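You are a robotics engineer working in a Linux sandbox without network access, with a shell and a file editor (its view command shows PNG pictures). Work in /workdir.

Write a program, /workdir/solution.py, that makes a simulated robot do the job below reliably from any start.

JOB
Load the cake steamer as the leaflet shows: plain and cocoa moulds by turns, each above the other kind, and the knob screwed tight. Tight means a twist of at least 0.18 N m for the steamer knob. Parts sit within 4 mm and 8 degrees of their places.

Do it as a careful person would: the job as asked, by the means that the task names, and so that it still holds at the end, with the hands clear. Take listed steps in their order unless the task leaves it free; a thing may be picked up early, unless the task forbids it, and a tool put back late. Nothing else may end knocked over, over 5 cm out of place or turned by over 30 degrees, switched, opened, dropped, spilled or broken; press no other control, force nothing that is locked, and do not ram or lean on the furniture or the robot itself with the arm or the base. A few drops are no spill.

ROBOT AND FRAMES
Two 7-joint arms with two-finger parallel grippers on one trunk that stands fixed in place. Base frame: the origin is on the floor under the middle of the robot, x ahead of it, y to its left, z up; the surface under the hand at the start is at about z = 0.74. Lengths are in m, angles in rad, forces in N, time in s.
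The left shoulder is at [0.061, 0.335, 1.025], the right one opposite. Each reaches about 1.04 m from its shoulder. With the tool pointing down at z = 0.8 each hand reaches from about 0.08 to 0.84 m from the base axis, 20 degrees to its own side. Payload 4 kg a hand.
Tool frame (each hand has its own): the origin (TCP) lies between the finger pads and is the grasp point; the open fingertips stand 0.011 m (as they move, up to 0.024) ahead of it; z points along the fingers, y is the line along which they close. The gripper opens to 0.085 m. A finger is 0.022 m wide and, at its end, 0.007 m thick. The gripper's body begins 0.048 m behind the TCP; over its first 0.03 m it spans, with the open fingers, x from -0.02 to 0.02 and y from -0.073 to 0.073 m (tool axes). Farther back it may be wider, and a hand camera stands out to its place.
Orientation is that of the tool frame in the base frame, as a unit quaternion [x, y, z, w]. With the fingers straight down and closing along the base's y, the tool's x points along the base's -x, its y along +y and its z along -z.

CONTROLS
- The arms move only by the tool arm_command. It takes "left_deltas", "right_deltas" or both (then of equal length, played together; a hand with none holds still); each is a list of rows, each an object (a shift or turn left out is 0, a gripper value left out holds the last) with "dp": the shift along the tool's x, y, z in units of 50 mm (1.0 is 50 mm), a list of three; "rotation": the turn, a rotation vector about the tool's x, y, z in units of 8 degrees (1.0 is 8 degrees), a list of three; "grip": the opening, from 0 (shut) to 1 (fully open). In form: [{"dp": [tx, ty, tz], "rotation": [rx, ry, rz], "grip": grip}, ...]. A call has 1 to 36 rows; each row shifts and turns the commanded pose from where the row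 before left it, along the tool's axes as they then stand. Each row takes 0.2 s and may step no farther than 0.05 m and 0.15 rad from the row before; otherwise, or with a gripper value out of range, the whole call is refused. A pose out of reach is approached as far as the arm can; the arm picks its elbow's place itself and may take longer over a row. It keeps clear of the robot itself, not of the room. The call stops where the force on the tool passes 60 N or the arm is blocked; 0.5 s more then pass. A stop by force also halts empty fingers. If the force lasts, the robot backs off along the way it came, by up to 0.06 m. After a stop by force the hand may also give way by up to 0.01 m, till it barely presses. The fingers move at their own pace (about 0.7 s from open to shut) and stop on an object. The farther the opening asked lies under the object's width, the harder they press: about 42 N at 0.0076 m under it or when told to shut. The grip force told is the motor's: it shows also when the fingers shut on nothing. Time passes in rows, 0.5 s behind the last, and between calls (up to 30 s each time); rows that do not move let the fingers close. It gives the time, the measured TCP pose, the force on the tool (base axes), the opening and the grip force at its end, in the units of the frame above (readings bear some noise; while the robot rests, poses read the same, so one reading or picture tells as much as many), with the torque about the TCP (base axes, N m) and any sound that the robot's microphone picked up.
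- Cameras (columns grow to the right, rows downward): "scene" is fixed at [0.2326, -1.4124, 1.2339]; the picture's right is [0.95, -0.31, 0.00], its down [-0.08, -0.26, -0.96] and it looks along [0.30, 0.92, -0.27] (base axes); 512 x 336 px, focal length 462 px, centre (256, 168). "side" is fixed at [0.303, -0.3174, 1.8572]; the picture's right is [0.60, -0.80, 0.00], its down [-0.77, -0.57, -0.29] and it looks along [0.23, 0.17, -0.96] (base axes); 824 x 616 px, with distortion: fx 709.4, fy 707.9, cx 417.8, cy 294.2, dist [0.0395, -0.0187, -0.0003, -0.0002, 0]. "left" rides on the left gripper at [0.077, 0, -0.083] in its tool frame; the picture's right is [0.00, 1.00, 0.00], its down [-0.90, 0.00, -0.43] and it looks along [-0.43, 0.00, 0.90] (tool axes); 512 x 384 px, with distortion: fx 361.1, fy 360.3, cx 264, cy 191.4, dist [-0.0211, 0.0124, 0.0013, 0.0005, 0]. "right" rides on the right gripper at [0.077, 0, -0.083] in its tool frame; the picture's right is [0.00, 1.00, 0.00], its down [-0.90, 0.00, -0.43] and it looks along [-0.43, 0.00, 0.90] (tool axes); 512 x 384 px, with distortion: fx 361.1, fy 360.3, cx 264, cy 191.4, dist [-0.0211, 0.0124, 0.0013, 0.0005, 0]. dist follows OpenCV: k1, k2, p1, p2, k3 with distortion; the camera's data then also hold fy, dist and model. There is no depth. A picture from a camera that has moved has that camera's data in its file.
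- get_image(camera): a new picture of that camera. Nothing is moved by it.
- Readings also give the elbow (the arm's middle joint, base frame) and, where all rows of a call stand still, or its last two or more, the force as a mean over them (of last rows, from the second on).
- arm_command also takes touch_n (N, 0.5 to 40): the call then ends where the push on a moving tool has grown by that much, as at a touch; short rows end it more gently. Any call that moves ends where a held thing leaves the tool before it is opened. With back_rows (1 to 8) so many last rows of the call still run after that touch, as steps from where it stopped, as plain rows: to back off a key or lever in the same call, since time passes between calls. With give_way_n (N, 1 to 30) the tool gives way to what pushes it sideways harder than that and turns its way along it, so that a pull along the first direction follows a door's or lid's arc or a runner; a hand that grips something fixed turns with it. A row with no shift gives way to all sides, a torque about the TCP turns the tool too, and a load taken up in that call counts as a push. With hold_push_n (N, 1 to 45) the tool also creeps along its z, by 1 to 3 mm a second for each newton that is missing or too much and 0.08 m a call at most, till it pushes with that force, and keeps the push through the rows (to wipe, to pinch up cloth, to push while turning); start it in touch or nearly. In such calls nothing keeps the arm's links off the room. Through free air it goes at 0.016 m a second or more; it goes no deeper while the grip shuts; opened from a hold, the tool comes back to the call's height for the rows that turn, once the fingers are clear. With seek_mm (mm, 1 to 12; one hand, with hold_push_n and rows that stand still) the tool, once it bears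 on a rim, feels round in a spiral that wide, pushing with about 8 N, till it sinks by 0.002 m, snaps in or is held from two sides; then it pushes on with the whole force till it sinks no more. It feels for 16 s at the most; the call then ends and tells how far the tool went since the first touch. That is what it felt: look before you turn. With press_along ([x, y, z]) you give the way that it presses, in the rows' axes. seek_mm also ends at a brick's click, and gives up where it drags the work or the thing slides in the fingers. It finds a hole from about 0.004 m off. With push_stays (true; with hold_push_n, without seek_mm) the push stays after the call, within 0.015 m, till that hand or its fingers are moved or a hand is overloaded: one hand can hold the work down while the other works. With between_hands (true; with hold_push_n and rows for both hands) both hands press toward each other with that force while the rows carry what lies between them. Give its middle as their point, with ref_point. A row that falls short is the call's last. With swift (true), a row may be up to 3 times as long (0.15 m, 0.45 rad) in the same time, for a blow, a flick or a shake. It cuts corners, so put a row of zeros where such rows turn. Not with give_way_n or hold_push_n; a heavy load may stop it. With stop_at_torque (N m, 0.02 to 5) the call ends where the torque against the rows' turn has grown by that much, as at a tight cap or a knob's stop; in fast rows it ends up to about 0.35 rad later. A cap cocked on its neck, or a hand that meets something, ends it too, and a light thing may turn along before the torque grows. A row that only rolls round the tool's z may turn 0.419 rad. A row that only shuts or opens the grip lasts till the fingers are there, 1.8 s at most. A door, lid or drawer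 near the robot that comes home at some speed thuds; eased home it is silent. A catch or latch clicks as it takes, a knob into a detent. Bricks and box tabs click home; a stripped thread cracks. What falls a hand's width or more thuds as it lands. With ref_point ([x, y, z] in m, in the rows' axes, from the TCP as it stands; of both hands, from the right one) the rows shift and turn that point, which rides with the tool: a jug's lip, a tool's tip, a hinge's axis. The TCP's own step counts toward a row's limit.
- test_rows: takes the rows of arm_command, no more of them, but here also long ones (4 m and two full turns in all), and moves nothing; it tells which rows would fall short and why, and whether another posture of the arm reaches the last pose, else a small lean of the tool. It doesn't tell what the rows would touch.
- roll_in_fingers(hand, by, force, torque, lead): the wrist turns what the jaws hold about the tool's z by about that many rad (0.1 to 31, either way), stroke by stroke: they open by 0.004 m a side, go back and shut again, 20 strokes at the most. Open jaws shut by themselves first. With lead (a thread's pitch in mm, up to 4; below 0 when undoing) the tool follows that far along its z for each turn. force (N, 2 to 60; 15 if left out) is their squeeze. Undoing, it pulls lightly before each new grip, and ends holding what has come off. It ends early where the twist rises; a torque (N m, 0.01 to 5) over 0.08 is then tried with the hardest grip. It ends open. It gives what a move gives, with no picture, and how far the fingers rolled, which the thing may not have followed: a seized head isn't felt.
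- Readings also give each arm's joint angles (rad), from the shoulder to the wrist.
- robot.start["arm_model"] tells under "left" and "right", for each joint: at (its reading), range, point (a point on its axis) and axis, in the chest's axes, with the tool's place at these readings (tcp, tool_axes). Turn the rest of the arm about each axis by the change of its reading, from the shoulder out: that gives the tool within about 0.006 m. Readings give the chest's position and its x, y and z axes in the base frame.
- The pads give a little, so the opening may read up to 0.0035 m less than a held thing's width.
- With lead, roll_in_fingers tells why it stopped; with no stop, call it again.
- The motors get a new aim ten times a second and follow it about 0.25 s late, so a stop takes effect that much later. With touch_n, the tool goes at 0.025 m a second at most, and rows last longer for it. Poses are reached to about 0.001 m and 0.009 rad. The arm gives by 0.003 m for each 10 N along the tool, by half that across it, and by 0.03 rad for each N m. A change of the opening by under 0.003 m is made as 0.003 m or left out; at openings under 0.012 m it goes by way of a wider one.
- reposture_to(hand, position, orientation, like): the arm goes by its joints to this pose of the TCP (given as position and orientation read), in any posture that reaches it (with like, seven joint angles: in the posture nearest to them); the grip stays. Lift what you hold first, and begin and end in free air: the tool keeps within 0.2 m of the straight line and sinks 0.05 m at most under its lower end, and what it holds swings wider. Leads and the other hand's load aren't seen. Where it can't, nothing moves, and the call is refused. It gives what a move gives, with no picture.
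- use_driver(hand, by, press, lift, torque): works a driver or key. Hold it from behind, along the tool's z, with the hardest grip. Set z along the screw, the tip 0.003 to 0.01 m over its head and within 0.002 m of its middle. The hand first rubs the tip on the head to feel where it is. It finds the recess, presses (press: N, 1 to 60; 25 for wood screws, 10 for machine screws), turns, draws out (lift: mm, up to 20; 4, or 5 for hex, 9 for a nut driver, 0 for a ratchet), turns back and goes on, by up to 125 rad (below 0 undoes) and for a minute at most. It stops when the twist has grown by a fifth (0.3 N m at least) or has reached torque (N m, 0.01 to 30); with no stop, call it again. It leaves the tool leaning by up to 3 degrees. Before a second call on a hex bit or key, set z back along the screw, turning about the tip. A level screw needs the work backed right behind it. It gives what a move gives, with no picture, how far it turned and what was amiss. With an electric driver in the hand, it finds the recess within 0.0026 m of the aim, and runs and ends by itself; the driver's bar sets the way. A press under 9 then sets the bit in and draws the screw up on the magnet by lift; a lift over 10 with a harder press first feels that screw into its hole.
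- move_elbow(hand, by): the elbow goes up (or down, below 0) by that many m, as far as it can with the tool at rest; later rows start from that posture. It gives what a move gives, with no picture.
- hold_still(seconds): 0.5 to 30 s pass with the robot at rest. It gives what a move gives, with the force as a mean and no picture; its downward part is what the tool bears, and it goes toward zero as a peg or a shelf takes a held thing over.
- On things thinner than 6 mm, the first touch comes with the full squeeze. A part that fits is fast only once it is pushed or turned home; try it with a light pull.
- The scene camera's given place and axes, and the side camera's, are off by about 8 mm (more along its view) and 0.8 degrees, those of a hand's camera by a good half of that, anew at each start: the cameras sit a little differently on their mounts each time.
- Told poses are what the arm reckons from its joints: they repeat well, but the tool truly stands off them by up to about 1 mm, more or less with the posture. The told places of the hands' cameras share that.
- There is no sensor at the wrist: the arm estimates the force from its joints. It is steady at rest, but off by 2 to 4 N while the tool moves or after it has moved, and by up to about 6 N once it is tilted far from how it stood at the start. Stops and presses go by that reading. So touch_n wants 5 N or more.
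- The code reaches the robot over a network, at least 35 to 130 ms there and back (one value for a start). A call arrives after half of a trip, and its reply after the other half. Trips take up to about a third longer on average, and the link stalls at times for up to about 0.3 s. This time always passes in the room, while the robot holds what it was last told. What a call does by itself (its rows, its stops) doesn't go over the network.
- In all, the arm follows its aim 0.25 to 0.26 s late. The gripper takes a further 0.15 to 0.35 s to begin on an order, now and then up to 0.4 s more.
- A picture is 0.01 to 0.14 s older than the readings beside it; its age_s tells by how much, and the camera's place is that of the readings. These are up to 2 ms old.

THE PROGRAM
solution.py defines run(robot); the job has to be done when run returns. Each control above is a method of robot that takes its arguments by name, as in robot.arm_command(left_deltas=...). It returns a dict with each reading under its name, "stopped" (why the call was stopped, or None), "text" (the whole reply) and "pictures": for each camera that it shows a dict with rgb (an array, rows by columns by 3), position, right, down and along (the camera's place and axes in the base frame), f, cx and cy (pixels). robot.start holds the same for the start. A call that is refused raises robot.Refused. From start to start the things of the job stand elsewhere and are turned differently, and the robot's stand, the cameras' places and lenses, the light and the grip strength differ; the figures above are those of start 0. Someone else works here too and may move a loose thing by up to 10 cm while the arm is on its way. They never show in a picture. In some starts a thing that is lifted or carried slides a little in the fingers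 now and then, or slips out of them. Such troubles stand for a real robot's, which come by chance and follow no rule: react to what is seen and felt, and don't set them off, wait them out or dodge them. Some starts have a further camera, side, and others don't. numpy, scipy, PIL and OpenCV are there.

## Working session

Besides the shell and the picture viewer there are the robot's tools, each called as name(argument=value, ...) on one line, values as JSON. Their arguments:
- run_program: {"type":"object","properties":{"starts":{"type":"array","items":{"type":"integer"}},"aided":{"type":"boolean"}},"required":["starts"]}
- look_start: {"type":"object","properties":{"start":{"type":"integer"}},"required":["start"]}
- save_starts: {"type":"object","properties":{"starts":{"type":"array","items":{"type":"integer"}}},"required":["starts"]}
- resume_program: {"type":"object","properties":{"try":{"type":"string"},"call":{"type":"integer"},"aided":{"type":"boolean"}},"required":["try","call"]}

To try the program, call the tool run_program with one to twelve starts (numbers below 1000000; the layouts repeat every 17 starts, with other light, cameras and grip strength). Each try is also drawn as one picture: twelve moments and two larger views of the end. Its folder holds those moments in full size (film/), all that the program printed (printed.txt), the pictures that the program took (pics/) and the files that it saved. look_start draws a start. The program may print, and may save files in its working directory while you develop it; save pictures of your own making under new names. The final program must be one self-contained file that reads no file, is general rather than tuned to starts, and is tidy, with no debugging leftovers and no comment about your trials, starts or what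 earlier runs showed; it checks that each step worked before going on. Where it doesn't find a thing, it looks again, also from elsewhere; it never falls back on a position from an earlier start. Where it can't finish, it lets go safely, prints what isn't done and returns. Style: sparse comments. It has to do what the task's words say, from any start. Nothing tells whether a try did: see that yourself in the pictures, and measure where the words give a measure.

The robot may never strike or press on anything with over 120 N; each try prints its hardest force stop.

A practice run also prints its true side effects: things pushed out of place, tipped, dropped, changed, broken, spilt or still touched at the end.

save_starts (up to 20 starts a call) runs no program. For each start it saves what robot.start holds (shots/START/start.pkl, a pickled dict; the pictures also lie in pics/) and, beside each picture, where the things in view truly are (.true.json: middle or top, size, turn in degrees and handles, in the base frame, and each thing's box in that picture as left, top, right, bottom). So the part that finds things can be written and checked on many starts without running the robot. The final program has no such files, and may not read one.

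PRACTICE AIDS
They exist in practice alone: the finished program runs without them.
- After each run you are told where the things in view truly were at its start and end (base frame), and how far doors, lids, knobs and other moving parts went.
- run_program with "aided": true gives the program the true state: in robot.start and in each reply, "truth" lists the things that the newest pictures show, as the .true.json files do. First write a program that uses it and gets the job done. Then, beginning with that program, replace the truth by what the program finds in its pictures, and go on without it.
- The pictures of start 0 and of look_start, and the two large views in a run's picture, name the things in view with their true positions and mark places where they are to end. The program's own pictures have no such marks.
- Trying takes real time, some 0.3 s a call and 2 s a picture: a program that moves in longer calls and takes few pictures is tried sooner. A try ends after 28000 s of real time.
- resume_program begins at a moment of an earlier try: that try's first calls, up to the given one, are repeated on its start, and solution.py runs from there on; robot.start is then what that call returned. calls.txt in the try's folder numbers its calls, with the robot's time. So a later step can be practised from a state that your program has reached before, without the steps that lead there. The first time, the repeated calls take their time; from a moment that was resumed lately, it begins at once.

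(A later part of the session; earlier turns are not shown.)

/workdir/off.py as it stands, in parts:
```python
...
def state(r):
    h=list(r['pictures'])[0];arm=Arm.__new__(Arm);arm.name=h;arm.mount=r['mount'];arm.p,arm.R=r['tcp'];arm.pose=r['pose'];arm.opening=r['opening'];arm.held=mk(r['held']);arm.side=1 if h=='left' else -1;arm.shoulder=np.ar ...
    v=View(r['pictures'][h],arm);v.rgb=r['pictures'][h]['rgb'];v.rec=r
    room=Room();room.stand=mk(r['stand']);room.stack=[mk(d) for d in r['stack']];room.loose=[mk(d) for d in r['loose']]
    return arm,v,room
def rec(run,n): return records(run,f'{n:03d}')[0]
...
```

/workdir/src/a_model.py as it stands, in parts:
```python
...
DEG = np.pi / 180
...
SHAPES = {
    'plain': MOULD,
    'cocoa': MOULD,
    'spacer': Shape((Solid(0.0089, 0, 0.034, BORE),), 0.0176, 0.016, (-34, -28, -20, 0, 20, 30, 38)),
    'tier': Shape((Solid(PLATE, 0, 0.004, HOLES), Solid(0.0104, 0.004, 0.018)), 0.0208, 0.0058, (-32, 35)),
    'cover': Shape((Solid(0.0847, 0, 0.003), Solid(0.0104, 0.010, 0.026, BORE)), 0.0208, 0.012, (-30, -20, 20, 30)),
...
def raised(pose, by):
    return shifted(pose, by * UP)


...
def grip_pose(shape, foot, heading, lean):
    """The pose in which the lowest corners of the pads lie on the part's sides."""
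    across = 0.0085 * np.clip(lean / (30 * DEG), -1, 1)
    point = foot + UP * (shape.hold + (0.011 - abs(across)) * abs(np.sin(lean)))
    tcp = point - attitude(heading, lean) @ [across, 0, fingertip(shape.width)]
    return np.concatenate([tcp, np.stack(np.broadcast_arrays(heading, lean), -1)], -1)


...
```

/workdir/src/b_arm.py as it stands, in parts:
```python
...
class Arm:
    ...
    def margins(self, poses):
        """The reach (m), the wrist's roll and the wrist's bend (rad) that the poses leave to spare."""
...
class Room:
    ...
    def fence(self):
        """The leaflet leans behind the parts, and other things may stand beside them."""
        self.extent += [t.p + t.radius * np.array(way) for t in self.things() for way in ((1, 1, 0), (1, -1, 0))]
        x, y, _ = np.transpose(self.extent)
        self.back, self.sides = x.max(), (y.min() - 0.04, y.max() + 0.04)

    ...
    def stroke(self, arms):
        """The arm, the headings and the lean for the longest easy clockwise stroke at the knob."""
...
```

```bash
cd /workdir && cat src/c_vision.py; cat dev_log.py; cat off.py; cat resume.py; cat ed.py
```

```text
def outline(thing, eye):
    """Points on the part's edges, the edges' directions, and the points moved just off the part."""
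    eye = (eye - thing.p) @ thing.R
    step = max(np.linalg.norm(eye) / 90, 0.0012)
    across = unit(np.cross(eye, UP))
    found = []
    for solid in thing.shape.solids:
        if solid.rough:
            continue
        for x, y, radius in ((0, 0, -solid.radius),) + solid.holes:
            out = circle(int(2 * np.pi * abs(radius) / step) + 10)
            for z in (solid.bottom, solid.top) if solid.top - solid.bottom > 0.001 else (solid.top,):
                points = [x, y, z] + abs(radius) * out
                found.append((points, np.cross(UP, out), points + 0.0002 * (UP - np.sign(radius) * out)))
        if solid.top - solid.bottom > 0.01 and level(eye) > 0.4 * abs(eye[2]):
            for out in (across, -across):
                points = np.arange(solid.bottom + step, solid.top - step, step)[:, None] * UP + solid.radius * out
                found.append((points, 0 * points + UP, points + 0.0005 * out))
    points, directions, loosened = (np.vstack(part) @ thing.R.T for part in zip(*found))
    return points + thing.p, directions, loosened + thing.p


def hidden(points, eye, things):
    blocked = np.zeros(len(points), bool)
    for thing in things:
        start = (points - thing.p) @ thing.R
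        way = (eye - thing.p) @ thing.R - start
        nearest = -(start[:, :2] * way[:, :2]).sum(1) / (level(way) ** 2 + 1e-12)
        for solid in thing.shape.solids:
            span = np.sort(np.clip(([solid.bottom, solid.top] - start[:, 2:]) / way[:, 2:], 0, 1), 1)
            closest = start + np.clip(nearest, *span.T)[:, None] * way
            hit = (span[:, 1] > span[:, 0]) & (level(closest) < solid.radius)
            if hit.any():
                ends = start[:, None] + span[..., None] * way[:, None]
                for x, y, radius in solid.holes:
                    hit &= level(ends - [x, y, 0]).max(1) > radius
                blocked |= hit
    return blocked


class Fingers:
    """The wide open fingers, whose edges show where the camera sits on the hand."""
    LINES = np.array([[[10.2, 44.0, 8.55], [10.2, 49.0, 8.55]],
                      [[5.2, 42.2, 9.65], [-6.8, 42.2, 9.65]],
                      [[-10.5, 42.5, 4.35], [-10.5, 42.5, -9.65]],
                      [[10.2, 49.95, 7.35], [10.2, 49.95, -19.65]],
                      [[10.2, 44.8, 7.35], [10.2, 44.8, -21.65]]]) / 1000

    def __init__(self, arm):
        self.p, self.R = arm.p, arm.R

    def outline(self):
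        lines = np.vstack([self.LINES, self.LINES * [1, -1, 1]]) @ self.R.T
        points = np.linspace(lines[:, 0], lines[:, 1], 10).reshape(-1, 3)
        return self.p + points, np.tile(lines[:, 1] - lines[:, 0], (10, 1))


Edges = namedtuple('Edges', 'points slope miss found')


class View:
    """A picture from a hand's camera, which stands at p with the axes R (right, down, along)."""

    def __init__(self, picture, arm):
        self.image = cv2.GaussianBlur(picture['rgb'].astype(np.float32), (0, 0), 0.6)
        self.focal = np.array([picture['f'], picture.get('fy', picture['f'])])
        self.centre = np.array([picture['cx'], picture['cy']]) - 0.5
        self.dist = picture.get('dist', np.zeros(5))
        axes = Rotation.from_matrix(np.array([picture[k] for k in ('right', 'down', 'along')]).T).as_matrix()
        self.p, self.R = picture['position'] + axes @ arm.mount[:3], axes @ turn(arm.mount[3:])
        self.fingers = Fingers(arm)
        self.open = np.ones(self.image.shape[:2], np.uint8)
        for box in finger_boxes(arm.opening):
            corners = np.stack(np.meshgrid(box[:2], box[2:4], box[4:]), -1).reshape(-1, 3)
            pixels = np.round(self.project(arm.p + corners @ arm.R.T)).astype(np.int32)
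            cv2.fillConvexPoly(self.open, cv2.convexHull(pixels), 0)
        self.open = cv2.erode(self.open, np.ones((7, 7), np.uint8), borderValue=0)

    def project(self, points):
        q = (points - self.p) @ self.R
        x, y = np.moveaxis(np.clip(q[..., :2] / np.maximum(q[..., 2:], 0.005), -1.5, 1.5), -1, 0)
        k1, k2, p1, p2, k3 = self.dist
        r2 = x * x + y * y
        scale = 1 + r2 * (k1 + r2 * (k2 + r2 * k3))
        bent = [x * scale + 2 * p1 * x * y + p2 * (r2 + 2 * x * x), y * scale + p1 * (r2 + 2 * y * y) + 2 * p2 * x * y]
        return np.stack(bent, -1) * self.focal + self.centre

    def sample(self, pixels):
        return cv2.remap(self.image, pixels.astype(np.float32), None, cv2.INTER_CUBIC, borderMode=cv2.BORDER_REPLICATE)

    def shows(self, pixels):
        return cv2.remap(self.open, pixels.astype(np.float32), None, cv2.INTER_NEAREST) > 0

    def covers(self, thing, scene):
        rim = thing.p + thing.radius * circle(12) + UP * thing.height
        return self.shows(self.project(rim)[None]).all() and not hidden(rim, self.p, scene).any()

    def colours(self, points, scene):
        pixels = self.project(points)[None]
        return self.sample(pixels)[self.shows(pixels) & ~hidden(points, self.p, scene)]

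    def edges(self, thing, scene, reach):
        """By how many pixels the picture's edges miss the part's, and how that changes as it moves."""
        if thing is self.fingers:
            return self.trace(*thing.outline(), reach)
        points, directions, loosened = outline(thing, self.p)
        keep = self.shows(self.project(points)[None])[0]
        if keep.any():
            keep[keep] = ~hidden(loosened[keep], self.p, scene)
        if not keep.any():
            return Edges(np.zeros((0, 3)), np.zeros((0, 3)), np.zeros(0), np.zeros(0, bool))
        return self.trace(points[keep], directions[keep], reach, self.shows)

    def trace(self, points, directions, reach, shows=lambda pixels: True):
        pixels = self.project(points)
        slopes = (self.project(points[:, None] + 1e-5 * np.eye(3)) - pixels[:, None]) / 1e-5
        along = unit(np.einsum('ni,nij->nj', directions, slopes))
        normal = along[:, ::-1] * [1, -1]
        ticks = np.arange(-reach - 1, reach + 1.1, 0.5)
        probes = pixels[:, None] + ticks[:, None] * normal[:, None]
        lanes = [self.sample(probes + k * along[:, None]) for k in (-1.5, 0, 1.5)]
        profile = sum(lanes) / 3
        step = np.linalg.norm(profile[:, 2:] - profile[:, :-2], axis=2)
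        skew = np.linalg.norm(lanes[2] - lanes[0], axis=2)[:, 2:-2] / 3
        before, at, after = step[:, :-2], step[:, 1:-1], step[:, 2:]
        peak = (at >= before) & (at > after) & (at > 5 + 1.5 * skew) & shows(probes[:, 2:-2])
        best = np.argmax(peak * np.sqrt(at) * np.exp(-0.7 * (ticks[2:-2] / reach) ** 2), 1)
        before, at, after, peak = (v[np.arange(len(best)), best] for v in (before, at, after, peak))
        miss = ticks[2:-2][best] + 0.25 * np.clip((before - after) / (before - 2 * at + after - 1e-6), -1, 1)
        return Edges(points, np.einsum('nij,nj->ni', slopes, normal), miss, peak)

    def rings(self, z, radii, floor):
        """Places at that height that look like the middle of such circles, as (score, point)."""
        corners = [[u, v, 1] @ self.R.T for u in (-0.72, 0.72) for v in (-0.54, 0.54)]
        spots = np.array([self.p + d * (self.p[2] - z) / max(-d[2], 0.5) for d in corners])[:, :2]
        low, high = spots.min(0) - 0.5 * radii[0], spots.max(0) + 0.5 * radii[0]
        x, y = np.meshgrid(*(np.arange(a, b, 0.001) for a, b in zip(low, high)))
        grid = np.stack([x, y, 0 * x + z], -1)
        pixels = self.project(grid)
        flat, seen = self.sample(pixels), self.shows(pixels)
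        gx, gy = (cv2.Sobel(flat, cv2.CV_32F, *d, scale=0.125) for d in ((1, 0), (0, 1)))
        field = ((gx + 1j * gy) ** 2).sum(2)
        field *= seen / (abs(field) + 16)
        ticks = np.arange(-int(1000 * radii[0]) - 3, int(1000 * radii[0]) + 4)
        offset = ticks[None] + 1j * ticks[:, None]
        band = sum(np.exp(-(abs(offset) - 1000 * r) ** 2) for r in radii)
        band /= band.sum()
        score = fftconvolve(field, band * np.exp(-2j * np.angle(offset)), 'same').real
        score = (score / np.maximum(fftconvolve(seen, band, 'same'), 0.6)).astype(np.float32)
        peaks = (score > floor) & (score == cv2.dilate(score, np.ones((13, 13), np.uint8)))
        return list(zip(score[peaks], grid[peaks]))


class Freedom:
    """Lets some parts, or some cameras, move as one body by about these amounts (m and degrees)."""

    def __init__(self, movers, shift, swing=0, pivot=None, axes=np.eye(3)):
        self.movers, self.axes = movers, axes
        self.pivot = movers[0].p.copy() if pivot is None else pivot
        self.scale = np.r_[np.ones(3) * shift, np.ones(3) * swing * DEG]
        self.moved = np.zeros(6)

    def effect(self, view, thing, edges):
        if (thing in self.movers) == (view in self.movers):
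            return np.zeros((len(edges.points), 6))
        if view in self.movers:
            slope, pivot, axes = -edges.slope, view.p, view.R
        else:
            slope, pivot, axes = edges.slope, self.pivot, self.axes
        return np.c_[slope @ axes, np.cross(edges.points - pivot, slope) @ axes] * self.scale

    def apply(self, step):
        self.moved += step
        shift, swing = np.reshape(step * self.scale, (2, 3))
        for mover in self.movers:
            pivot, axes = (mover.p, mover.R) if isinstance(mover, View) else (self.pivot, self.axes)
            rotation = turn(axes @ swing)
            mover.p, mover.R = pivot + rotation @ (mover.p - pivot) + axes @ shift, rotation @ mover.R
        self.pivot = self.pivot + self.axes @ shift


def adjust(views, things, freedoms, scene=(), reaches=(8, 5, 3, 2, 2), trust=1, fingers=False):
    """Moves parts and cameras within their freedoms until the edges agree."""
    scene = list(scene) + [t for t in things if t not in scene]
    for reach in reaches:
        effects, misses = [], []
        for view in views:
            for thing in things + [view.fingers] * fingers:
                edges = view.edges(thing, scene, reach)
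                effects.append(np.hstack([f.effect(view, thing, edges) for f in freedoms])[edges.found])
                misses.append(edges.miss[edges.found])
        effect, miss = np.vstack(effects), np.concatenate(misses)
        moved = np.concatenate([f.moved for f in freedoms])
        step, spread = 0 * moved, 0.2 * reach
        for width in spread * np.array([8, 4, 2, 1.5, 1, 1, 1, 1]):
            weighted = trust * effect.T / (1 + ((miss - effect @ step) / width) ** 2) / max(spread, 1)
            step = np.linalg.solve(weighted @ effect + np.eye(len(step)), weighted @ miss - moved)
        for freedom, part in zip(freedoms, step.reshape(-1, 6)):
            freedom.apply(part)


def support(views, thing, scene=()):
    """The share of the part's edges in sight that the pictures show, and how many points are in sight."""
    scene = [thing] + [t for t in scene if t is not thing]
    edges = [view.edges(thing, scene, 1.5) for view in views]
    count = sum(len(e.found) for e in edges)
    return sum((e.found & (abs(e.miss) < 1.2)).sum() for e in edges) / max(count, 1), count


def spot(view, kind, heights, floor=0.3):
    """Upright parts of that kind that the view suggests, with their foot at one of the heights; best first."""
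    solid = SHAPES[kind].solids[0 if kind in PLATES else -1]
    radii = [solid.radius] + [r for x, y, r in solid.holes if x == 0]
    rings = sorted((ring for z in heights for ring in view.rings(z + solid.top, radii, floor)), key=lambda r: -r[0])
    found = []
    for _, point in rings:
        if all(level(point - t.p) > 0.6 * t.radius for t in found):
            found.append(Thing(kind, point - solid.top * UP))
    if solid.holes is HOLES:
        for thing in found[:3]:
            holes = [(score, complex(*(point - thing.p)[:2]))
                     for score, point in view.rings(thing.p[2] + solid.top, [HOLES[0][2]], 0.2)]
            votes = sum(-score * (d / abs(d)) ** 4 for score, d in holes if abs(abs(d) - 0.0523) < 0.005)
            thing.R = turn(UP * np.angle(votes) / 4)
    return found[:3] if kind in PLATES else found


def find_stand(view):
    """The empty stand, seen by a camera whose true place is not known yet."""
    found = spot(view, 'stand', TABLE + np.arange(-0.016, 0.017, 0.004), 0.45)
    for stand in found:
        adjust([view], [stand], [Freedom([stand], 0.004, (0.5, 0.5, 3))], reaches=(4, 3, 2))
    # The tier looks much the same but lies lower.
    found = [t for t in found if support([view], t)[0] > 0.5 and t.p[2] > TABLE - 0.018]
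    return max(found, key=lambda t: t.p[2], default=None)


def calibrate(views, sightings):
    """Returns the stand and the camera's true place on its mount, from sightings of the one by the other."""
    stand = Thing('stand', np.r_[np.median([t.p[:2] for t in sightings], 0), TABLE],
                  turn(UP * np.angle(sum(np.exp(4j * t.yaw) for t in sightings)) / 4))
    mount = Freedom(views, 0.005, 0.5)
    errors = [Freedom([view, view.fingers], 0.0005, 0.04, axes=view.R) for view in views]
    for view, seen, error in zip(views, sightings, errors):
        error.apply(np.r_[(stand.p - seen.p) @ view.R, 0, 0, 0] / error.scale)
    freedoms = [mount, Freedom([stand], (0.02, 0.02, 0.0007), (0.03, 0.03, 3))] + errors
    adjust(views, [stand], freedoms, reaches=(5, 4, 3))
    freedoms += [Freedom([view.fingers], 0.0002, 0.3) for view in views]
    adjust(views, [stand], freedoms, reaches=(8, 6, 4, 3, 2, 2), fingers=True)
    shown = min(support(views, stand)[0], np.mean([support([view], view.fingers)[0] for view in views]))
    sound = shown > 0.6 and max(abs(error.moved).max() for error in errors) < 5
    return (stand, mount.moved * mount.scale) if sound else None


def kind_by_colour(views, thing, scene):
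    """What the part is, given its shape and the colour of its top; None if the two don't agree."""
    if thing.kind in PLATES:
        return thing.kind
    top = thing.shape.solids[-1]
    bore = top.holes[0][2] if top.holes else 0
    points = np.vstack([circle(16) * (bore + (top.radius - bore) * k) for k in (0.3, 0.5, 0.7)])
    points = thing.p + (points + UP * (top.top + 0.0005)) @ thing.R.T
    colours = np.vstack([view.colours(points, scene) for view in views])
    if len(colours) < 10:
        return None
    red, green, blue = np.median(colours, 0)
    if thing.kind in MOULDS:
        yellow = green - blue > 0.5 * (red - blue)
        return None if max(red, green) < 1.04 * blue else 'plain' if yellow else 'cocoa'
    if thing.kind == 'sleeve':
        return 'sleeve' if green < 0.5 * red else None
    grey = 0.72 * red < blue < 1.3 * red
    return thing.kind if grey and (thing.kind == 'spacer' or green < 150) else None


def rate(views, thing, scene):
    """How well the part shows in the views, from 0 to 1, in both shape and colour."""
    share, count = support(views, thing, scene)
    kind = kind_by_colour(views, thing, scene)
    thing.kind = kind or thing.kind
    return share * count / (count + 8) if kind and count > 25 else 0


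def examine(views, thing, scene):
    views = [copy(view) for view in views]
    freedoms = [Freedom([thing], (0.003, 0.003, 0.0015), (0, 0, 3))]
    freedoms += [Freedom([view], 0.0006) for view in views if len(views) > 1]
    adjust(views, [thing], freedoms, scene, reaches=(3, 2, 2))
    return rate(views, thing, scene)


def best_fit(view, thing, scene, starts, shift, swing, axes=np.eye(3)):
    """A copy of the part, fitted from the best of the starts (in shares of its freedom), and its support."""
    fits = []
    for start in starts:
        guess = thing.copy()
        freedom = Freedom([guess], shift, swing, thing.p + thing.R[:, 2] * thing.shape.hold, axes)
        freedom.apply(np.array(start, float))
        adjust([view], [guess], [freedom], scene, reaches=(4, 3, 2, 2), trust=0.3)
        share = support([view], guess, scene)[0]
        fits.append((share - 0.01 * freedom.moved @ freedom.moved, share, guess))
    return max(fits, key=lambda fit: fit[0])[:0:-1]


def recognise(views, scene):
    """The loose parts that stand in the views, the surest first."""
    found = []

    def free(thing, others):
        return all(level(thing.p - t.p) > 0.8 * (thing.radius + t.radius) for t in others)

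    for kinds in (('tier', 'cover'), ('plain',), ('sleeve', 'knob', 'spacer')):
        tried = []
        for kind in kinds:
            for thing in (t for view in views for t in spot(view, kind, [TABLE + TRAY_FLOOR / 2], 0.5)):
                known = any(t.shape is thing.shape and level(t.p - thing.p) < 0.0015 for t in tried)
                if not known and free(thing, found + scene[:1]):
                    thing.score = examine([v for v in views if level(v.p - thing.p) < 0.3], thing, scene)
                    tried.append(thing)
        for thing in sorted(tried, key=lambda t: -t.score):
            if thing.score > 0.5 and free(thing, found):
                found.append(thing)
    return sorted(found, key=lambda t: -t.score)


NUDGES = [np.zeros(6)] + [sign * 1.3 * np.eye(6)[k] for k in range(3) for sign in (1, -1)]


def refind(view, thing, scene):
    """The loose part as the view shows it at its known place, or None."""
    scene = [t for t in scene if t is not thing]
    seen = best_fit(view, thing, scene, NUDGES, 0.0012, (0, 0, 1))[0]
    seen.score = rate([view], seen, scene)
    return seen if seen.score > 0.45 and seen.kind == thing.kind else None


def fit_stack(views, room, scene=()):
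    """Fits the steamer, as far as it is built, to the views; returns the support of its top plate."""
    room.settle()
    parts = [room.stand] + room.stack
    freedoms = [Freedom(parts, (0.003, 0.003, 0.001), (0, 0, 3))]
    if len(room.stack) > TIER:
        freedoms.append(Freedom(room.stack[TIER:TIER + 5], 0.0003, (2, 2, 2)))
    for thing in room.stack:
        if thing.kind != 'tier':
            freedoms.append(Freedom([thing], 0.0007 if thing.kind in MOULDS else 0.0004,
                                    (1, 1, 0) if thing.kind == 'cover' else 0))
    adjust(views, parts, freedoms, scene)
    return support(views, room.top_plate(), parts + list(scene))


def follow_turn(view, room):
    """Turns the model with the steamer, going by its lower moulds."""
    trials = []
    for angle in np.array([0, -6, -12]) * DEG:
        trial = deepcopy(room)
        for plate in (trial.stand, trial.stack[TIER]):
            plate.R = turn(UP * angle) @ plate.R
        fit_stack([view], trial)
        shown = [np.prod(support([view], mould, trial.things())) for mould in trial.stack[:4]]
        trials.append((sum(shown), trial.stand, trial.stack))
    _, room.stand, room.stack = max(trials, key=lambda trial: trial[0])


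def fit_load(view, arm, scene):
    """Finds how the part sits in the fingers; returns its support."""
    load, axes = arm.load(), turn(UP * arm.pose[3])
    firm, share = best_fit(view, load, scene, NUDGES, (0.0008, 0.0003, 0.0008), (0.2, 0.4, 1), axes)
    starts = [(x, 0, z, 0, swing, 0) for x in (-1, 0, 1) for z in (-1.5, -0.7, 0) for swing in (-1, 0, 1)]
    slid, better = best_fit(view, load, scene, starts, (0.004, 0.0003, 0.004), (0.3, 6, 4), axes)
    arm.take(slid if better > share + 0.12 else firm)
    return max(share, better)

import pickle,sys,traceback,time
NAMES={'plain batter mould':'plain','cocoa batter mould':'cocoa','spacer tube':'spacer','steamer tier':'tier','drip cover':'cover','grip sleeve':'sleeve','steamer knob':'knob','steamer stand':'stand'}
class G: n=0;calls=0;truth=[];job=None;f=None;t=0
def say(*a):
    if G.f is None: G.f=open('dev.txt','w')
    print(f'[{G.calls} t{G.t:.0f} x{G.n}]',*a,file=G.f);G.f.flush()
def truth_of(r):
    out=[]
    for t in r.get('truth',[]):
        if t['name'] in NAMES:
            k=NAMES[t['name']];o=Thing(k,t['centre'],turn(UP*t['yaw']*DEG));o.p[2]=t['foot_top_z'][0];o.info=t;out.append(o)
    return out
def err(t):
    c=[q for q in G.truth if q.kind==t.kind]
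    if not c: return f'{t.kind} {np.round(t.p,4)} tilt {t.tilt/DEG:.1f}'
    q=min(c,key=lambda q:np.linalg.norm(q.p-t.p));mid=t.p+t.R[:,2]*t.height/2
    return f'{t.kind} err {np.round((np.r_[mid[:2],t.p[2]]-q.p)*1e3,1)} tilt {t.tilt/DEG:.1f}/{q.info["tilt"]}'+(f' yaw {wrap(t.yaw-q.yaw,np.pi/2)/DEG:.1f}' if t.kind in('stand','tier') else '')
class Log:
    def __init__(s,robot): s.r=robot;s.start=robot.start;s.L=[];s.Refused=robot.Refused
    def __getattr__(s,k):
        f=getattr(s.r,k)
        def g(**kw):
            G.calls+=1
            try: r=f(**kw)
            except s.Refused as e: say('REFUSED',k,e);raise
            s.L.append((k,kw,{a:b for a,b in r.items() if a not in('pictures',)}));G.t=r.get('t',G.t)
            if k=='get_image': G.truth=truth_of(r);G.last=r
            if r.get('stopped'): say('  stopped:',r['stopped'])
            for l in r['text'].split('\n'):
                if any(w in l for w in('sound','heard','thud','crack','click','fell short','falls short')): say('  TEXT',l[:200])
            return r
        return g
def hook(owner,name,after=None,before=None):
    f=owner[name] if isinstance(owner,dict) else getattr(owner,name)
    def g(*a,**k):
        if before: before(*a,**k)
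        r=f(*a,**k)
        if after: after(r,*a,**k)
        return r
    if isinstance(owner,dict): owner[name]=g
    else: setattr(owner,name,g)
def dump(t): return t and (t.kind,t.p.copy(),t.R.copy())
def on_look(v,arm):
    G.n+=1;tag=sys._getframe(2).f_code.co_name;room=G.job.room;r=G.last
    rec=dict(pictures={arm.name:r['pictures'][arm.name]},truth=r.get('truth',[]),tag=tag,tcp=(arm.p,arm.R),pose=arm.pose,opening=arm.opening,mount=arm.mount,held=dump(arm.held),stand=dump(room.stand),stack=[dump(t) for t in room.stack],loose=[dump(t) for t in room.loose],call=G.calls,turned=room.turned,vacant=list(room.vacant),extent=list(room.extent),mounts=[a.mount for a in G.job.arms])
    pickle.dump(rec,open(f'x{G.n:03d}_{arm.name}_{tag}.pkl','wb'))
D=globals()
hook(Arm,'look',on_look)
hook(Arm,'feel',lambda r,arm,*a,**k:say(f'  feel left {r*1e3:.1f} F',np.round(arm.force,1)))
hook(Arm,'reposture',lambda r,arm:say('  reposture',arm.name,arm.joints))
hook(Arm,'holds',lambda r,arm,sh:r or say('  NOT HELD',arm.opening,arm.squeeze))
hook(D,'follow_turn',lambda r,v,room:say(f'  turned {room.turned/2/np.pi:.2f} yaw {room.stand.yaw/DEG:.1f}',err(room.stand),*[(round(a.p[2],4),np.round(a.force,0).tolist(),a.torque[2]) for a in G.job.arms if a.squeeze>3],[(t.info['yaw'],t.info['centre']) for t in G.truth if t.kind in('knob','stand')]))
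hook(Job,'start_thread',lambda r,job,arm:say('  thread',r,[(x[2][arm.name+'_position'][2],x[2][arm.name+'_contact_force'][2]) for x in job.robot.L[-4:]]))
hook(Job,'take_stock',before=lambda job:say('TAKE STOCK'))
hook(Job,'set_down',before=lambda job,arm,s,h:say('SET DOWN',s.kind,np.round(s.p,3)))
hook(Job,'shows_seated',lambda r,job,arm:r or say('NOT SEATED'))
hook(D,'calibrate',lambda r,v,s:say('cal',len(v),r and (err(r[0]),np.round(r[1][:3]*1e3,1),np.round(r[1][3:]/DEG,2))))
hook(D,'recognise',lambda r,*a:say('recognise',len(r),*[f'{t.kind[:3]}{t.score:.2f}' for t in r]))
hook(D,'refind',lambda r,v,t,s:say('  refind',r and f'{r.score:.2f} moved {np.round((r.p-t.p)*1e3,1)} {err(r)}'))
hook(D,'fit_stack',lambda r,v,room,*a:sys._getframe(2).f_code.co_name=='follow_turn' or say(f'  stack {r[0]:.2f}/{r[1]}',err(room.stand),'|',room.stack and err(room.stack[-1])+' s=%.2f/%d'%support(v,room.stack[-1],room.things()+list(a[0] if a else []))))
hook(D,'fit_load',lambda r,v,arm,s:say(f'  load {r:.2f}/%.2f'%support([v],arm.load(),s)[0],err(arm.load()),'moved',np.round((arm.held.p-G.held.p)*1e3,1),'w',arm.opening,'prior',G.prior),lambda v,arm,s:(setattr(G,'held',arm.held.copy()),setattr(G,'prior',err(arm.load())[len(arm.held.kind):])))
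hook(Job,'pick',before=lambda job,p:say(f'== {len(job.room.stack)} {p.thing.kind} {p.arm.name} cost {p.cost:.2f} lean {p.pick[4]/DEG:.0f} h {p.pick[3]/DEG:.0f}->{p.place[3]/DEG:.0f}'))
hook(Job,'__init__',lambda r,job,robot:setattr(G,'job',job))
hook(Trouble,'__init__',before=lambda e,*a:say('TROUBLE',*a))
run0=run
def run(robot):
    robot=Log(robot);t0=time.time()
    try: run0(robot)
    except Exception: say(traceback.format_exc());print('EXCEPTION')
    finally:
        pickle.dump(robot.L,open('log.pkl','wb'));say('end, real',round(time.time()-t0),'cpu',round(time.process_time()))
import pickle,glob,time,sys,json
from solution import *
NAMES={'plain batter mould':'plain','cocoa batter mould':'cocoa','spacer tube':'spacer','steamer tier':'tier','drip cover':'cover','grip sleeve':'sleeve','steamer knob':'knob','steamer stand':'stand'}
class FakeArm:
    def __init__(s,name): s.name=name;s.mount=np.zeros(6);s.held=None
def truth_of(r):
    out=[]
    for t in r.get('truth',[]):
        if t['name'] in NAMES:
            k=NAMES[t['name']];o=Thing(k,t['centre'],turn(UP*t['yaw']*DEG));o.p[2]=t['foot_top_z'][0];o.info=t;out.append(o)
    return out
def view_of(r,arm):
    pic=r['pictures'][arm.name]
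    C=Rotation.from_matrix(np.array([pic[k] for k in('right','down','along')]).T).as_matrix()
    arm.R=C@np.array([[0,1,0],[-.9026,0,-.4305],[-.4305,0,.9026]]);arm.p=pic['position']-arm.R@{'left':[.07728,-.00098,-.0819],'right':[.077,-.0009,-.0835]}[arm.name];arm.opening=r['opening']
    v=View(pic,arm);v.rec=r;v.rgb=pic['rgb'];return v
def records(run,pat='*'):
    return [dict(pickle.load(open(f,'rb')),file=f) for f in sorted(glob.glob(f'runs/{run}/x*{pat}*.pkl'))]
def all_truth(recs):
    seen={}
    for r in recs:
        for t in truth_of(r): seen[(t.kind,tuple(t.p))]=t
    return list(seen.values())
def draw(v,things,scene=None,sc=2,crop=None,label=''):
    im=cv2.resize(v.rgb[...,::-1],None,fx=sc,fy=sc,interpolation=cv2.INTER_CUBIC)
    cs,_=cv2.findContours(cv2.resize(v.open,None,fx=sc,fy=sc,interpolation=0),cv2.RETR_LIST,cv2.CHAIN_APPROX_SIMPLE);cv2.drawContours(im,cs,-1,(255,128,0),1)
    for t in things:
        e=v.edges(t,scene or things,1.5)
        for u,ok in zip(v.project(e.points),e.found&(abs(e.miss)<1.2)):
            cv2.circle(im,(int(round((u[0]+.5)*sc-.5)),int(round((u[1]+.5)*sc-.5))),1,(0,255,0) if ok else (0,0,255),-1)
    cv2.putText(im,label,(5,22),0,.7,(0,255,255),2)
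    return im
def sheet(ims,out,cols,sc=1):
    ims=[cv2.resize(i,None,fx=sc,fy=sc,interpolation=cv2.INTER_AREA) for i in ims]
    while len(ims)%cols: ims.append(ims[0]*0)
    cv2.imwrite(out,np.vstack([np.hstack(ims[i:i+cols]) for i in range(0,len(ims),cols)]))
RUNS=[f'016_start{s}' for s in(1,2,3,5,8,10,12,14)]
def mk(d): return d and Thing(*d)
def state(r):
    h=list(r['pictures'])[0];arm=Arm.__new__(Arm);arm.name=h;arm.mount=r['mount'];arm.p,arm.R=r['tcp'];arm.pose=r['pose'];arm.opening=r['opening'];arm.held=mk(r['held']);arm.side=1 if h=='left' else -1;arm.shoulder=np.array([.061,.335*arm.side,1.025])
    v=View(r['pictures'][h],arm);v.rgb=r['pictures'][h]['rgb'];v.rec=r
    room=Room();room.stand=mk(r['stand']);room.stack=[mk(d) for d in r['stack']];room.loose=[mk(d) for d in r['loose']]
    return arm,v,room
def rec(run,n): return records(run,f'{n:03d}')[0]
def crop(v,im,p,half,sc):
    u=np.round(v.project(p)).astype(int);a=np.clip(u-half,0,[512-2*half,384-2*half]);return im[a[1]*sc:(a[1]+2*half)*sc,a[0]*sc:(a[0]+2*half)*sc]
"""python3 resume.py RUN N : builds solution.py that resumes with the state of look N; prints the call to resume at"""
import sys,subprocess
from off import *
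run,n=sys.argv[1],int(sys.argv[2]);r=rec(run,n)
if 'mounts' not in r:
    m={list(q['pictures'])[0]:q['mount'] for q in records(run)};r['mounts']=[m['left'],m['right']];r['turned']=0;r['vacant']=[];r['extent']=[]
st={k:r[k] for k in('stand','stack','loose','mounts','turned','vacant','extent')}
open('/tmp/res.py','w').write(f'''
ST=pickle.loads({pickle.dumps(st)!r})
def restore(job):
    room=job.room;room.stand=Thing(*ST['stand']);room.stack=[Thing(*d) for d in ST['stack']];room.loose=[Thing(*d) for d in ST['loose']]
    room.turned,room.vacant,room.extent=ST['turned'],ST['vacant'],ST['extent'];room.fence()
    for a,m in zip(job.arms,ST['mounts']): a.mount=m;a.calibrated=True
    rp,ts=Arm.reposture,Job.take_stock;n=[0]
    def rp2(a):
        n[0]+=1
        if n[0]>2: rp(a)
    def ts2(j): Job.take_stock=ts
    Arm.reposture=rp2;Job.take_stock=ts2
hook(Job,'__init__',lambda r,job,robot:restore(job))
''')
subprocess.run(['./mk.sh','dev_log.py','/tmp/res.py']+sys.argv[3:]);print('resume at call',r['call'],r['tag'],len(r['stack']))
A,B,C,D,L='src/a_model.py','src/b_arm.py','src/c_vision.py','src/d_job.py','dev_log.py'
def sub(f,a,b,n=1):
    s=open(f).read();assert s.count(a)>=1,(f,a);assert n==0 or s.count(a)==n,(f,a,s.count(a));open(f,'w').write(s.replace(a,b))
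```

```bash
cd /workdir; ls; ls runs | tail -20
```

```text
__pycache__
ba0.pkl
ba0.py
best_mounts.pkl
dev.txt
dev_aided.py
dev_collect.py
dev_lib.py
dev_log.py
dev_plan.py
dev_t.py
ed.py
explore_lib.py
kin.py
meas.py
mk.sh
mont.py
mounts.pkl
moves.py
off.py
pics
resume.py
rows.pkl
runs
shots
solution.py
src
src_v0
src_v1
src_v2
start0
t1.py
t10.py
t11.py
t12.py
t13.py
t14.py
t15.py
t16.py
t17.py
t18.py
t19.py
t2.py
t20.py
t21.py
t22.py
t23.py
t24.py
t25.py
t3.py
t3b.py
t4.py
t5.py
t6.py
t7.py
t8.py
t9.py
truth_all.txt
v
v.png
vis0.py
018_start8
019_start0
019_start3
020_start0
020_start2
020_start3
020_start4
021_start0
021_start2
021_start3
021_start4
022_start0
023_start1
023_start2
023_start3
023_start4
023_start5
023_start6
023_start7
023_start8
```

```bash
cd /workdir && cp -r src src_v3; for s in 1 6; do echo "--- $s"; grep -nE "== 13|thread|TROUBLE|TAKE|end," runs/023_start$s/dev.txt | tail -32 | cut -c1-200; done; echo; grep -nE "== 12|== 13|thread|TROUBLE|TAKE|end,|load|feel" runs/023_start2/dev.txt | tail -62 | cut -c1-220
```

```text
--- 1
3:[2 t7 x0] TAKE STOCK
131:[363 t629 x101] == 13 knob left cost 0.26 lean -20 h 240->190
139:[383 t662 x104]   thread True [(0.9583, 6.0), (0.9578, 3.9), (0.9578, -6.5), (0.9578, -3.7)]
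143:[394 t685 x107] TROUBLE the right hand has no clear way
144:[394 t685 x107] TAKE STOCK
147:[400 t692 x109] TROUBLE the right hand has no clear way
148:[400 t692 x109] TAKE STOCK
151:[406 t699 x111] TROUBLE the right hand has no clear way
152:[406 t699 x111] TAKE STOCK
155:[412 t706 x113] TROUBLE the right hand has no clear way
156:[412 t706 x113] TAKE STOCK
159:[418 t712 x115] TROUBLE the right hand has no clear way
160:[419 t716 x115] end, real 894 cpu 59
--- 6
3:[2 t6 x0] TAKE STOCK
26:[104 t177 x39] TROUBLE the plain is no longer where it was
27:[104 t177 x39] TAKE STOCK
129:[386 t625 x117] == 13 knob right cost 0.04 lean -10 h -130->-130
137:[406 t657 x120]   thread False [(0.9615, 6.2), (0.958, 0.9), (0.9611, -1.3), (0.957, -1.3)]
143:[417 t670 x122]   thread False [(0.9619, 5.5), (0.9616, 4.9), (0.9653, -2.2), (0.962, -0.5)]
149:[428 t684 x124]   thread False [(0.9616, 7.7), (0.9614, 5.6), (0.9657, -1.5), (0.9617, -0.2)]
155:[439 t697 x126]   thread False [(0.9617, 5.0), (0.9617, 4.0), (0.9662, -2.3), (0.9623, -1.1)]
156:[440 t698 x126] TROUBLE the knob does not go into its place
157:[440 t698 x126] TAKE STOCK
164:[489 t772 x145] == 13 knob right cost 0.06 lean -10 h -130->-130
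172:[509 t805 x148]   thread False [(0.9626, 5.8), (0.9625, 4.5), (0.9666, -2.2), (0.9633, -0.4)]
178:[520 t819 x150]   thread False [(0.9627, 5.5), (0.9627, 4.7), (0.9665, -1.3), (0.9628, -0.1)]
184:[531 t832 x152]   thread False [(0.9627, 5.7), (0.9626, 3.7), (0.9663, -2.1), (0.9631, 0.1)]
190:[542 t846 x154]   thread True [(0.9576, 7.6), (0.9576, 7.0), (0.9577, -5.7), (0.9577, -1.8)]
194:[553 t868 x157] TROUBLE the left hand has no clear way
195:[553 t868 x157] TAKE STOCK
198:[561 t887 x159] TROUBLE the left hand has no clear way
199:[561 t887 x159] TAKE STOCK
202:[569 t906 x161] TROUBLE the left hand has no clear way
203:[569 t906 x161] TAKE STOCK
206:[577 t924 x163] TROUBLE the left hand has no clear way
207:[577 t924 x163] TAKE STOCK
210:[585 t944 x165] TROUBLE the left hand has no clear way
211:[586 t948 x165] end, real 1301 cpu 86

68:[236 t409 x79]   feel left 1.3 F [ 0.7  1.2 -0.1]
69:[240 t414 x80]   load 0.90/0.90 plain err [ 0.2 -0.3  1.4] tilt 0.3/0 moved [ 0.3  0.1 -0.5] w 0.0536 prior  err [0.3 0.  0.9] tilt 0.3/0
71:[243 t418 x81]   feel left 0.4 F [ 1.5  1.8 -0.1]
76:[256 t437 x84]   feel left 0.5 F [-2.6  0.5  1.4]
77:[260 t446 x85]   load 0.88/0.77 cocoa err [-0.  -0.7 -1.5] tilt 0.0/0 moved [ 0.8  0.1 -0.1] w 0.0531 prior  err [-0.2 -1.4 -1.8] tilt 0.0/0
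79:[263 t450 x86]   feel left 1.2 F [-1.8  0.9  0.6]
84:[275 t464 x89]   feel left 0.7 F [-1.6  0.8  0.9]
85:[279 t471 x90]   load 0.87/0.87 plain err [-0.6  0.2  1.9] tilt 0.2/0 moved [ 0.2 -0.  -0.5] w 0.0531 prior  err [-0.4  0.2  1.4] tilt 0.2/0
87:[282 t475 x91]   feel left 0.5 F [-2.7  2.1  1.1]
92:[294 t493 x94]   feel left 1.3 F [-2.3  2.6  0.9]
93:[298 t501 x95]   load 0.96/0.92 cocoa err [-0.1 -0.4  1.6] tilt 0.7/1 moved [ 0.  -0.  -1.7] w 0.0536 prior  err [ 0.1 -0.2 -0.1] tilt 0.5/1
95:[301 t505 x96]   feel left 0.9 F [-2.   1.4  1.9]
101:[317 t533 x100]   feel left 0.9 F [0.8 0.7 1.2]
102:[321 t538 x101]   load 0.86/0.82 spacer err [0.  0.2 0.1] tilt 0.1/0 moved [ 0.1 -0.  -0.1] w 0.0171 prior  err [-0.   0.3 -0.1] tilt 0.0/0
104:[325 t550 x102]   feel left 0.6 F [0.8 1.  0.1]
105:[326 t553 x102]   feel left 0.6 F [ 1.8 -0.6  2.4]
111:[343 t584 x106]   feel left 1.2 F [-2.2  1.9  1.9]
112:[347 t591 x107]   load 0.85/0.84 cover err [ 0.2 -0.   1.3] tilt 0.5/0 moved [0.1 0.2 0.1] w 0.0203 prior  err [ 0.  -0.1  1.3] tilt 0.4/0
114:[351 t602 x108]   feel left 0.9 F [-1.9 -0.7 -0.9]
115:[352 t604 x108]   feel left 0.6 F [-2.2  3.1  0.2]
119:[363 t625 x111] == 12 sleeve left cost 0.25 lean -20 h 110->110
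121:[369 t634 x112]   feel left 0.8 F [1.  1.2 1.4]
122:[373 t640 x113]   load 0.75/0.75 sleeve err [ 0.1 -0.5  0. ] tilt 0.1/0 moved [-0.2  0.1 -0. ] w 0.0197 prior  err [ 0.3 -0.6  0.1] tilt 0.0/0
126:[378 t653 x114]   feel left 9.5 F [-0.3 -0.2 -0.2]
127:[380 t654 x115]   load 0.94/0.92 sleeve err [ 0.4 -0.8  0.3] tilt 0.1/0 moved [ 0.2 -0.1  0. ] w 0.0223 prior  err [ 0.2 -0.6  0.2] tilt 0.1/0
131:[384 t661 x116]   feel left 7.9 F [-1.8 -0.5 -0.8]
133:[386 t664 x116]   feel left 0.5 F [-4.6 -0.7  2.9]
137:[397 t685 x119] == 13 knob right cost 0.02 lean 0 h -130->-130
139:[403 t696 x120]   feel left 1.2 F [-1.   2.2 -0.5]
140:[407 t703 x121]   load 0.70/0.59 knob err [-0.3 -0.3 -0.2] tilt 0.3/0 moved [-0.4 -0.1 -0.1] w 0.0313 prior  err [ 0.  -0.1 -0.3] tilt 0.3/0
142:[411 t712 x122]   feel left 4.9 F [-1.8 -0.4  6.9]
143:[412 t714 x122]   feel left 5.0 F [-3.1 -0.3  7.3]
144:[414 t716 x122]   feel left 5.0 F [-4.1  2.   9.5]
145:[417 t720 x122]   thread False [(0.9607, 9.5), (0.9605, 6.0), (0.9637, -0.9), (0.9605, 1.3)]
146:[419 t721 x123]   load 0.75/0.75 knob err [-1.   1.  -1.8] tilt 0.9/0 moved [-1.5 -0.2  1.4] w 0.0313 prior  err [ 0.1  0.1 -0.3] tilt 0.4/0
148:[422 t726 x124]   feel left 3.2 F [-3.3  1.7  5.9]
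149:[423 t728 x124]   feel left 5.0 F [-2.6  0.9  8.6]
150:[425 t730 x124]   feel left 4.9 F [-3.   1.8  8.8]
151:[428 t734 x124]   thread False [(0.9607, 8.8), (0.9606, 5.1), (0.9633, -1.4), (0.9604, 1.5)]
152:[430 t735 x125]   load 0.74/0.74 knob err [-0.9  0.5 -1.7] tilt 0.2/0 moved [-0.2 -0.1 -0.1] w 0.0313 prior  err [-0.8  0.4 -1.8] tilt 0.3/0
154:[433 t740 x126]   feel left 3.4 F [-2.8  0.7  7.3]
155:[434 t741 x126]   feel left 5.0 F [-3.2  0.5  9.7]
156:[436 t744 x126]   feel left 5.0 F [-1.4 -0.7  8.2]
157:[439 t747 x126]   thread False [(0.9605, 8.2), (0.9606, 4.1), (0.9644, -1.9), (0.9606, 1.2)]
158:[441 t748 x127]   load 0.73/0.70 knob err [-1.   1.4 -1.8] tilt 0.2/0 moved [-0.2  0.1 -0.4] w 0.0313 prior  err [-0.8  1.5 -2.2] tilt 0.2/0
160:[444 t754 x128]   feel left 3.5 F [-2.   0.8  7.2]
161:[445 t755 x128]   feel left 5.0 F [-2.4  0.7  8.5]
162:[447 t758 x128]   feel left 5.0 F [-3.6  1.3  9. ]
163:[450 t761 x128]   thread False [(0.9605, 9.0), (0.9605, 5.9), (0.9637, -1.4), (0.9605, 0.0)]
164:[451 t762 x128] TROUBLE the knob does not go into its place
165:[451 t762 x128] TAKE STOCK
167:[454 t767 x129]   load 0.90/0.90 knob err [-1.5 -1.9 -1.8] tilt 1.7/0 moved [-0.3  0.1 -0.2] w 0.0313 prior  err [-1.6 -1.8 -2. ] tilt 0.1/0
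168:[456 t771 x129]   feel left 2.1 F [-1.   3.   5.8]
172:[500 t837 x147] == 13 knob right cost 0.02 lean 0 h -50->-50
174:[506 t845 x148]   feel left 0.6 F [-0.9  0.   2.6]
175:[510 t852 x149]   load 0.76/0.67 knob err [ 1.3 -0.8 -1.2] tilt 0.2/0 moved [ 0.3 -0.1  0.2] w 0.0313 prior  err [ 1.6 -0.9 -1. ] tilt 0.1/0
177:[514 t862 x150]   feel left 0.8 F [-2.7 -0.5  2.8]
178:[515 t863 x150]   feel left 5.0 F [-4.  -0.8  8.6]
179:[517 t866 x150]   feel left 5.0 F [-3.8 -1.1  7.6]
180:[520 t869 x150]   thread True [(0.9561, 7.6), (0.9559, 7.1), (0.9559, -5.2), (0.9559, -0.1)]
184:[532 t891 x153]   feel left 0.6 F [-1.5  2.1  2.6]
211:[621 t1079 x179] end, real 1691 cpu 98
```

```bash
cd /workdir && cat > t26.py <<'EOF'
from off import *
def arms_of(r,arm):
    out=[]
    for name in('left','right'):
        if name==arm.name: out.append(arm);continue
        a=Arm.__new__(Arm);a.name=name;a.side=1 if name=='left' else -1;a.shoulder=np.array([.061,.335*a.side,1.025]);a.held=None;a.opening=.085
        a.pose=np.array([.4,.44*a.side,1.04,100*DEG*a.side,0]);out.append(a)
    return out
def full(r):
    arm,v,room=state(r);room.turned=r['turned'];room.extent=list(r['extent']);room.fence();return arm,v,room
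if __name__=='__main__':
  for run,n in(('023_start1',107),('023_start6',157)):
    r=rec(run,n);arm,v,room=full(r)
    a,h,lean=room.stroke(arms_of(r,arm));print(run,room.stand.p,a.name,h[[0,-1]]/DEG,lean/DEG,'now',arm.name,np.round(arm.pose*[1,1,1,1/DEG,1/DEG],3))
    start=grip_pose(SHAPES['knob'],room.stack[-1].p,h[0],lean);g=raised(start,.03)
    print(' goal',np.round(g*[1,1,1,1/DEG,1/DEG],3),np.round(a.margins(g),3),np.round(a.margins(start),3),np.round(a.margins(a.pose),3))
    for k in range(0,len(h),3):
        s=grip_pose(SHAPES['knob'],room.stack[-1].p,h[k],lean);print('   ',round(h[k]/DEG),np.round(a.margins(s),3),np.round(a.margins(raised(s,.03)),3))
EOF
python3 t26.py
```

```text
023_start1 [ 0.68635014 -0.03636115  0.74045885] right [ -74. -234.] -10.0 now right [ 6.78000e-01 -7.00000e-02  9.92000e-01 -1.04348e+02 -2.48830e+01]
 goal [ 6.87e-01 -3.80e-02  9.87e-01 -7.40e+01 -1.00e+01] [-0.002  1.553  0.029] [0.008 1.553 0.248] [0.084 1.95  0.74 ]
    -74 [0.008 1.553 0.248] [-0.002  1.553  0.029]
    -98 [0.029 1.982 0.455] [0.018 1.982 0.35 ]
    -122 [0.045 2.425 0.584] [0.034 2.425 0.49 ]
    -146 [0.053 2.876 0.645] [0.042 2.876 0.555]
    -170 [0.051 2.673 0.634] [0.04  2.673 0.544]
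    -194 [0.041 2.223 0.552] [0.03  2.223 0.457]
    -218 [0.023 1.785 0.404] [0.013 1.785 0.291]
023_start6 [ 0.60138788 -0.08311953  0.74062174] left [298.  10.] 0.0 now left [ 5.95000e-01 -4.90000e-02  9.91000e-01  1.02224e+02 -2.52090e+01]
 goal [ 6.01e-01 -8.30e-02  9.86e-01  2.98e+02  0.00e+00] [-0.001  0.249  0.034] [0.01  0.249 0.239] [0.116 2.147 0.654]
    298 [0.01  0.249 0.239] [-0.001  0.249  0.034]
    274 [0.01  0.668 0.239] [-0.001  0.668  0.034]
    250 [0.01  1.086 0.239] [-1.000e-03  1.086e+00  3.400e-02]
    226 [0.01  1.505 0.239] [-1.000e-03  1.505e+00  3.400e-02]
    202 [0.01  1.924 0.239] [-1.000e-03  1.924e+00  3.400e-02]
    178 [0.01  2.343 0.239] [-1.000e-03  2.343e+00  3.400e-02]
    154 [0.01  2.762 0.239] [-1.000e-03  2.762e+00  3.400e-02]
    130 [0.01  2.823 0.239] [-1.000e-03  2.823e+00  3.400e-02]
    106 [0.01  2.404 0.239] [-1.000e-03  2.404e+00  3.400e-02]
    82 [0.01  1.985 0.239] [-1.000e-03  1.985e+00  3.400e-02]
    58 [0.01  1.567 0.239] [-1.000e-03  1.567e+00  3.400e-02]
    34 [0.01  1.148 0.239] [-1.000e-03  1.148e+00  3.400e-02]
    10 [0.01  0.729 0.239] [-0.001  0.729  0.034]
```

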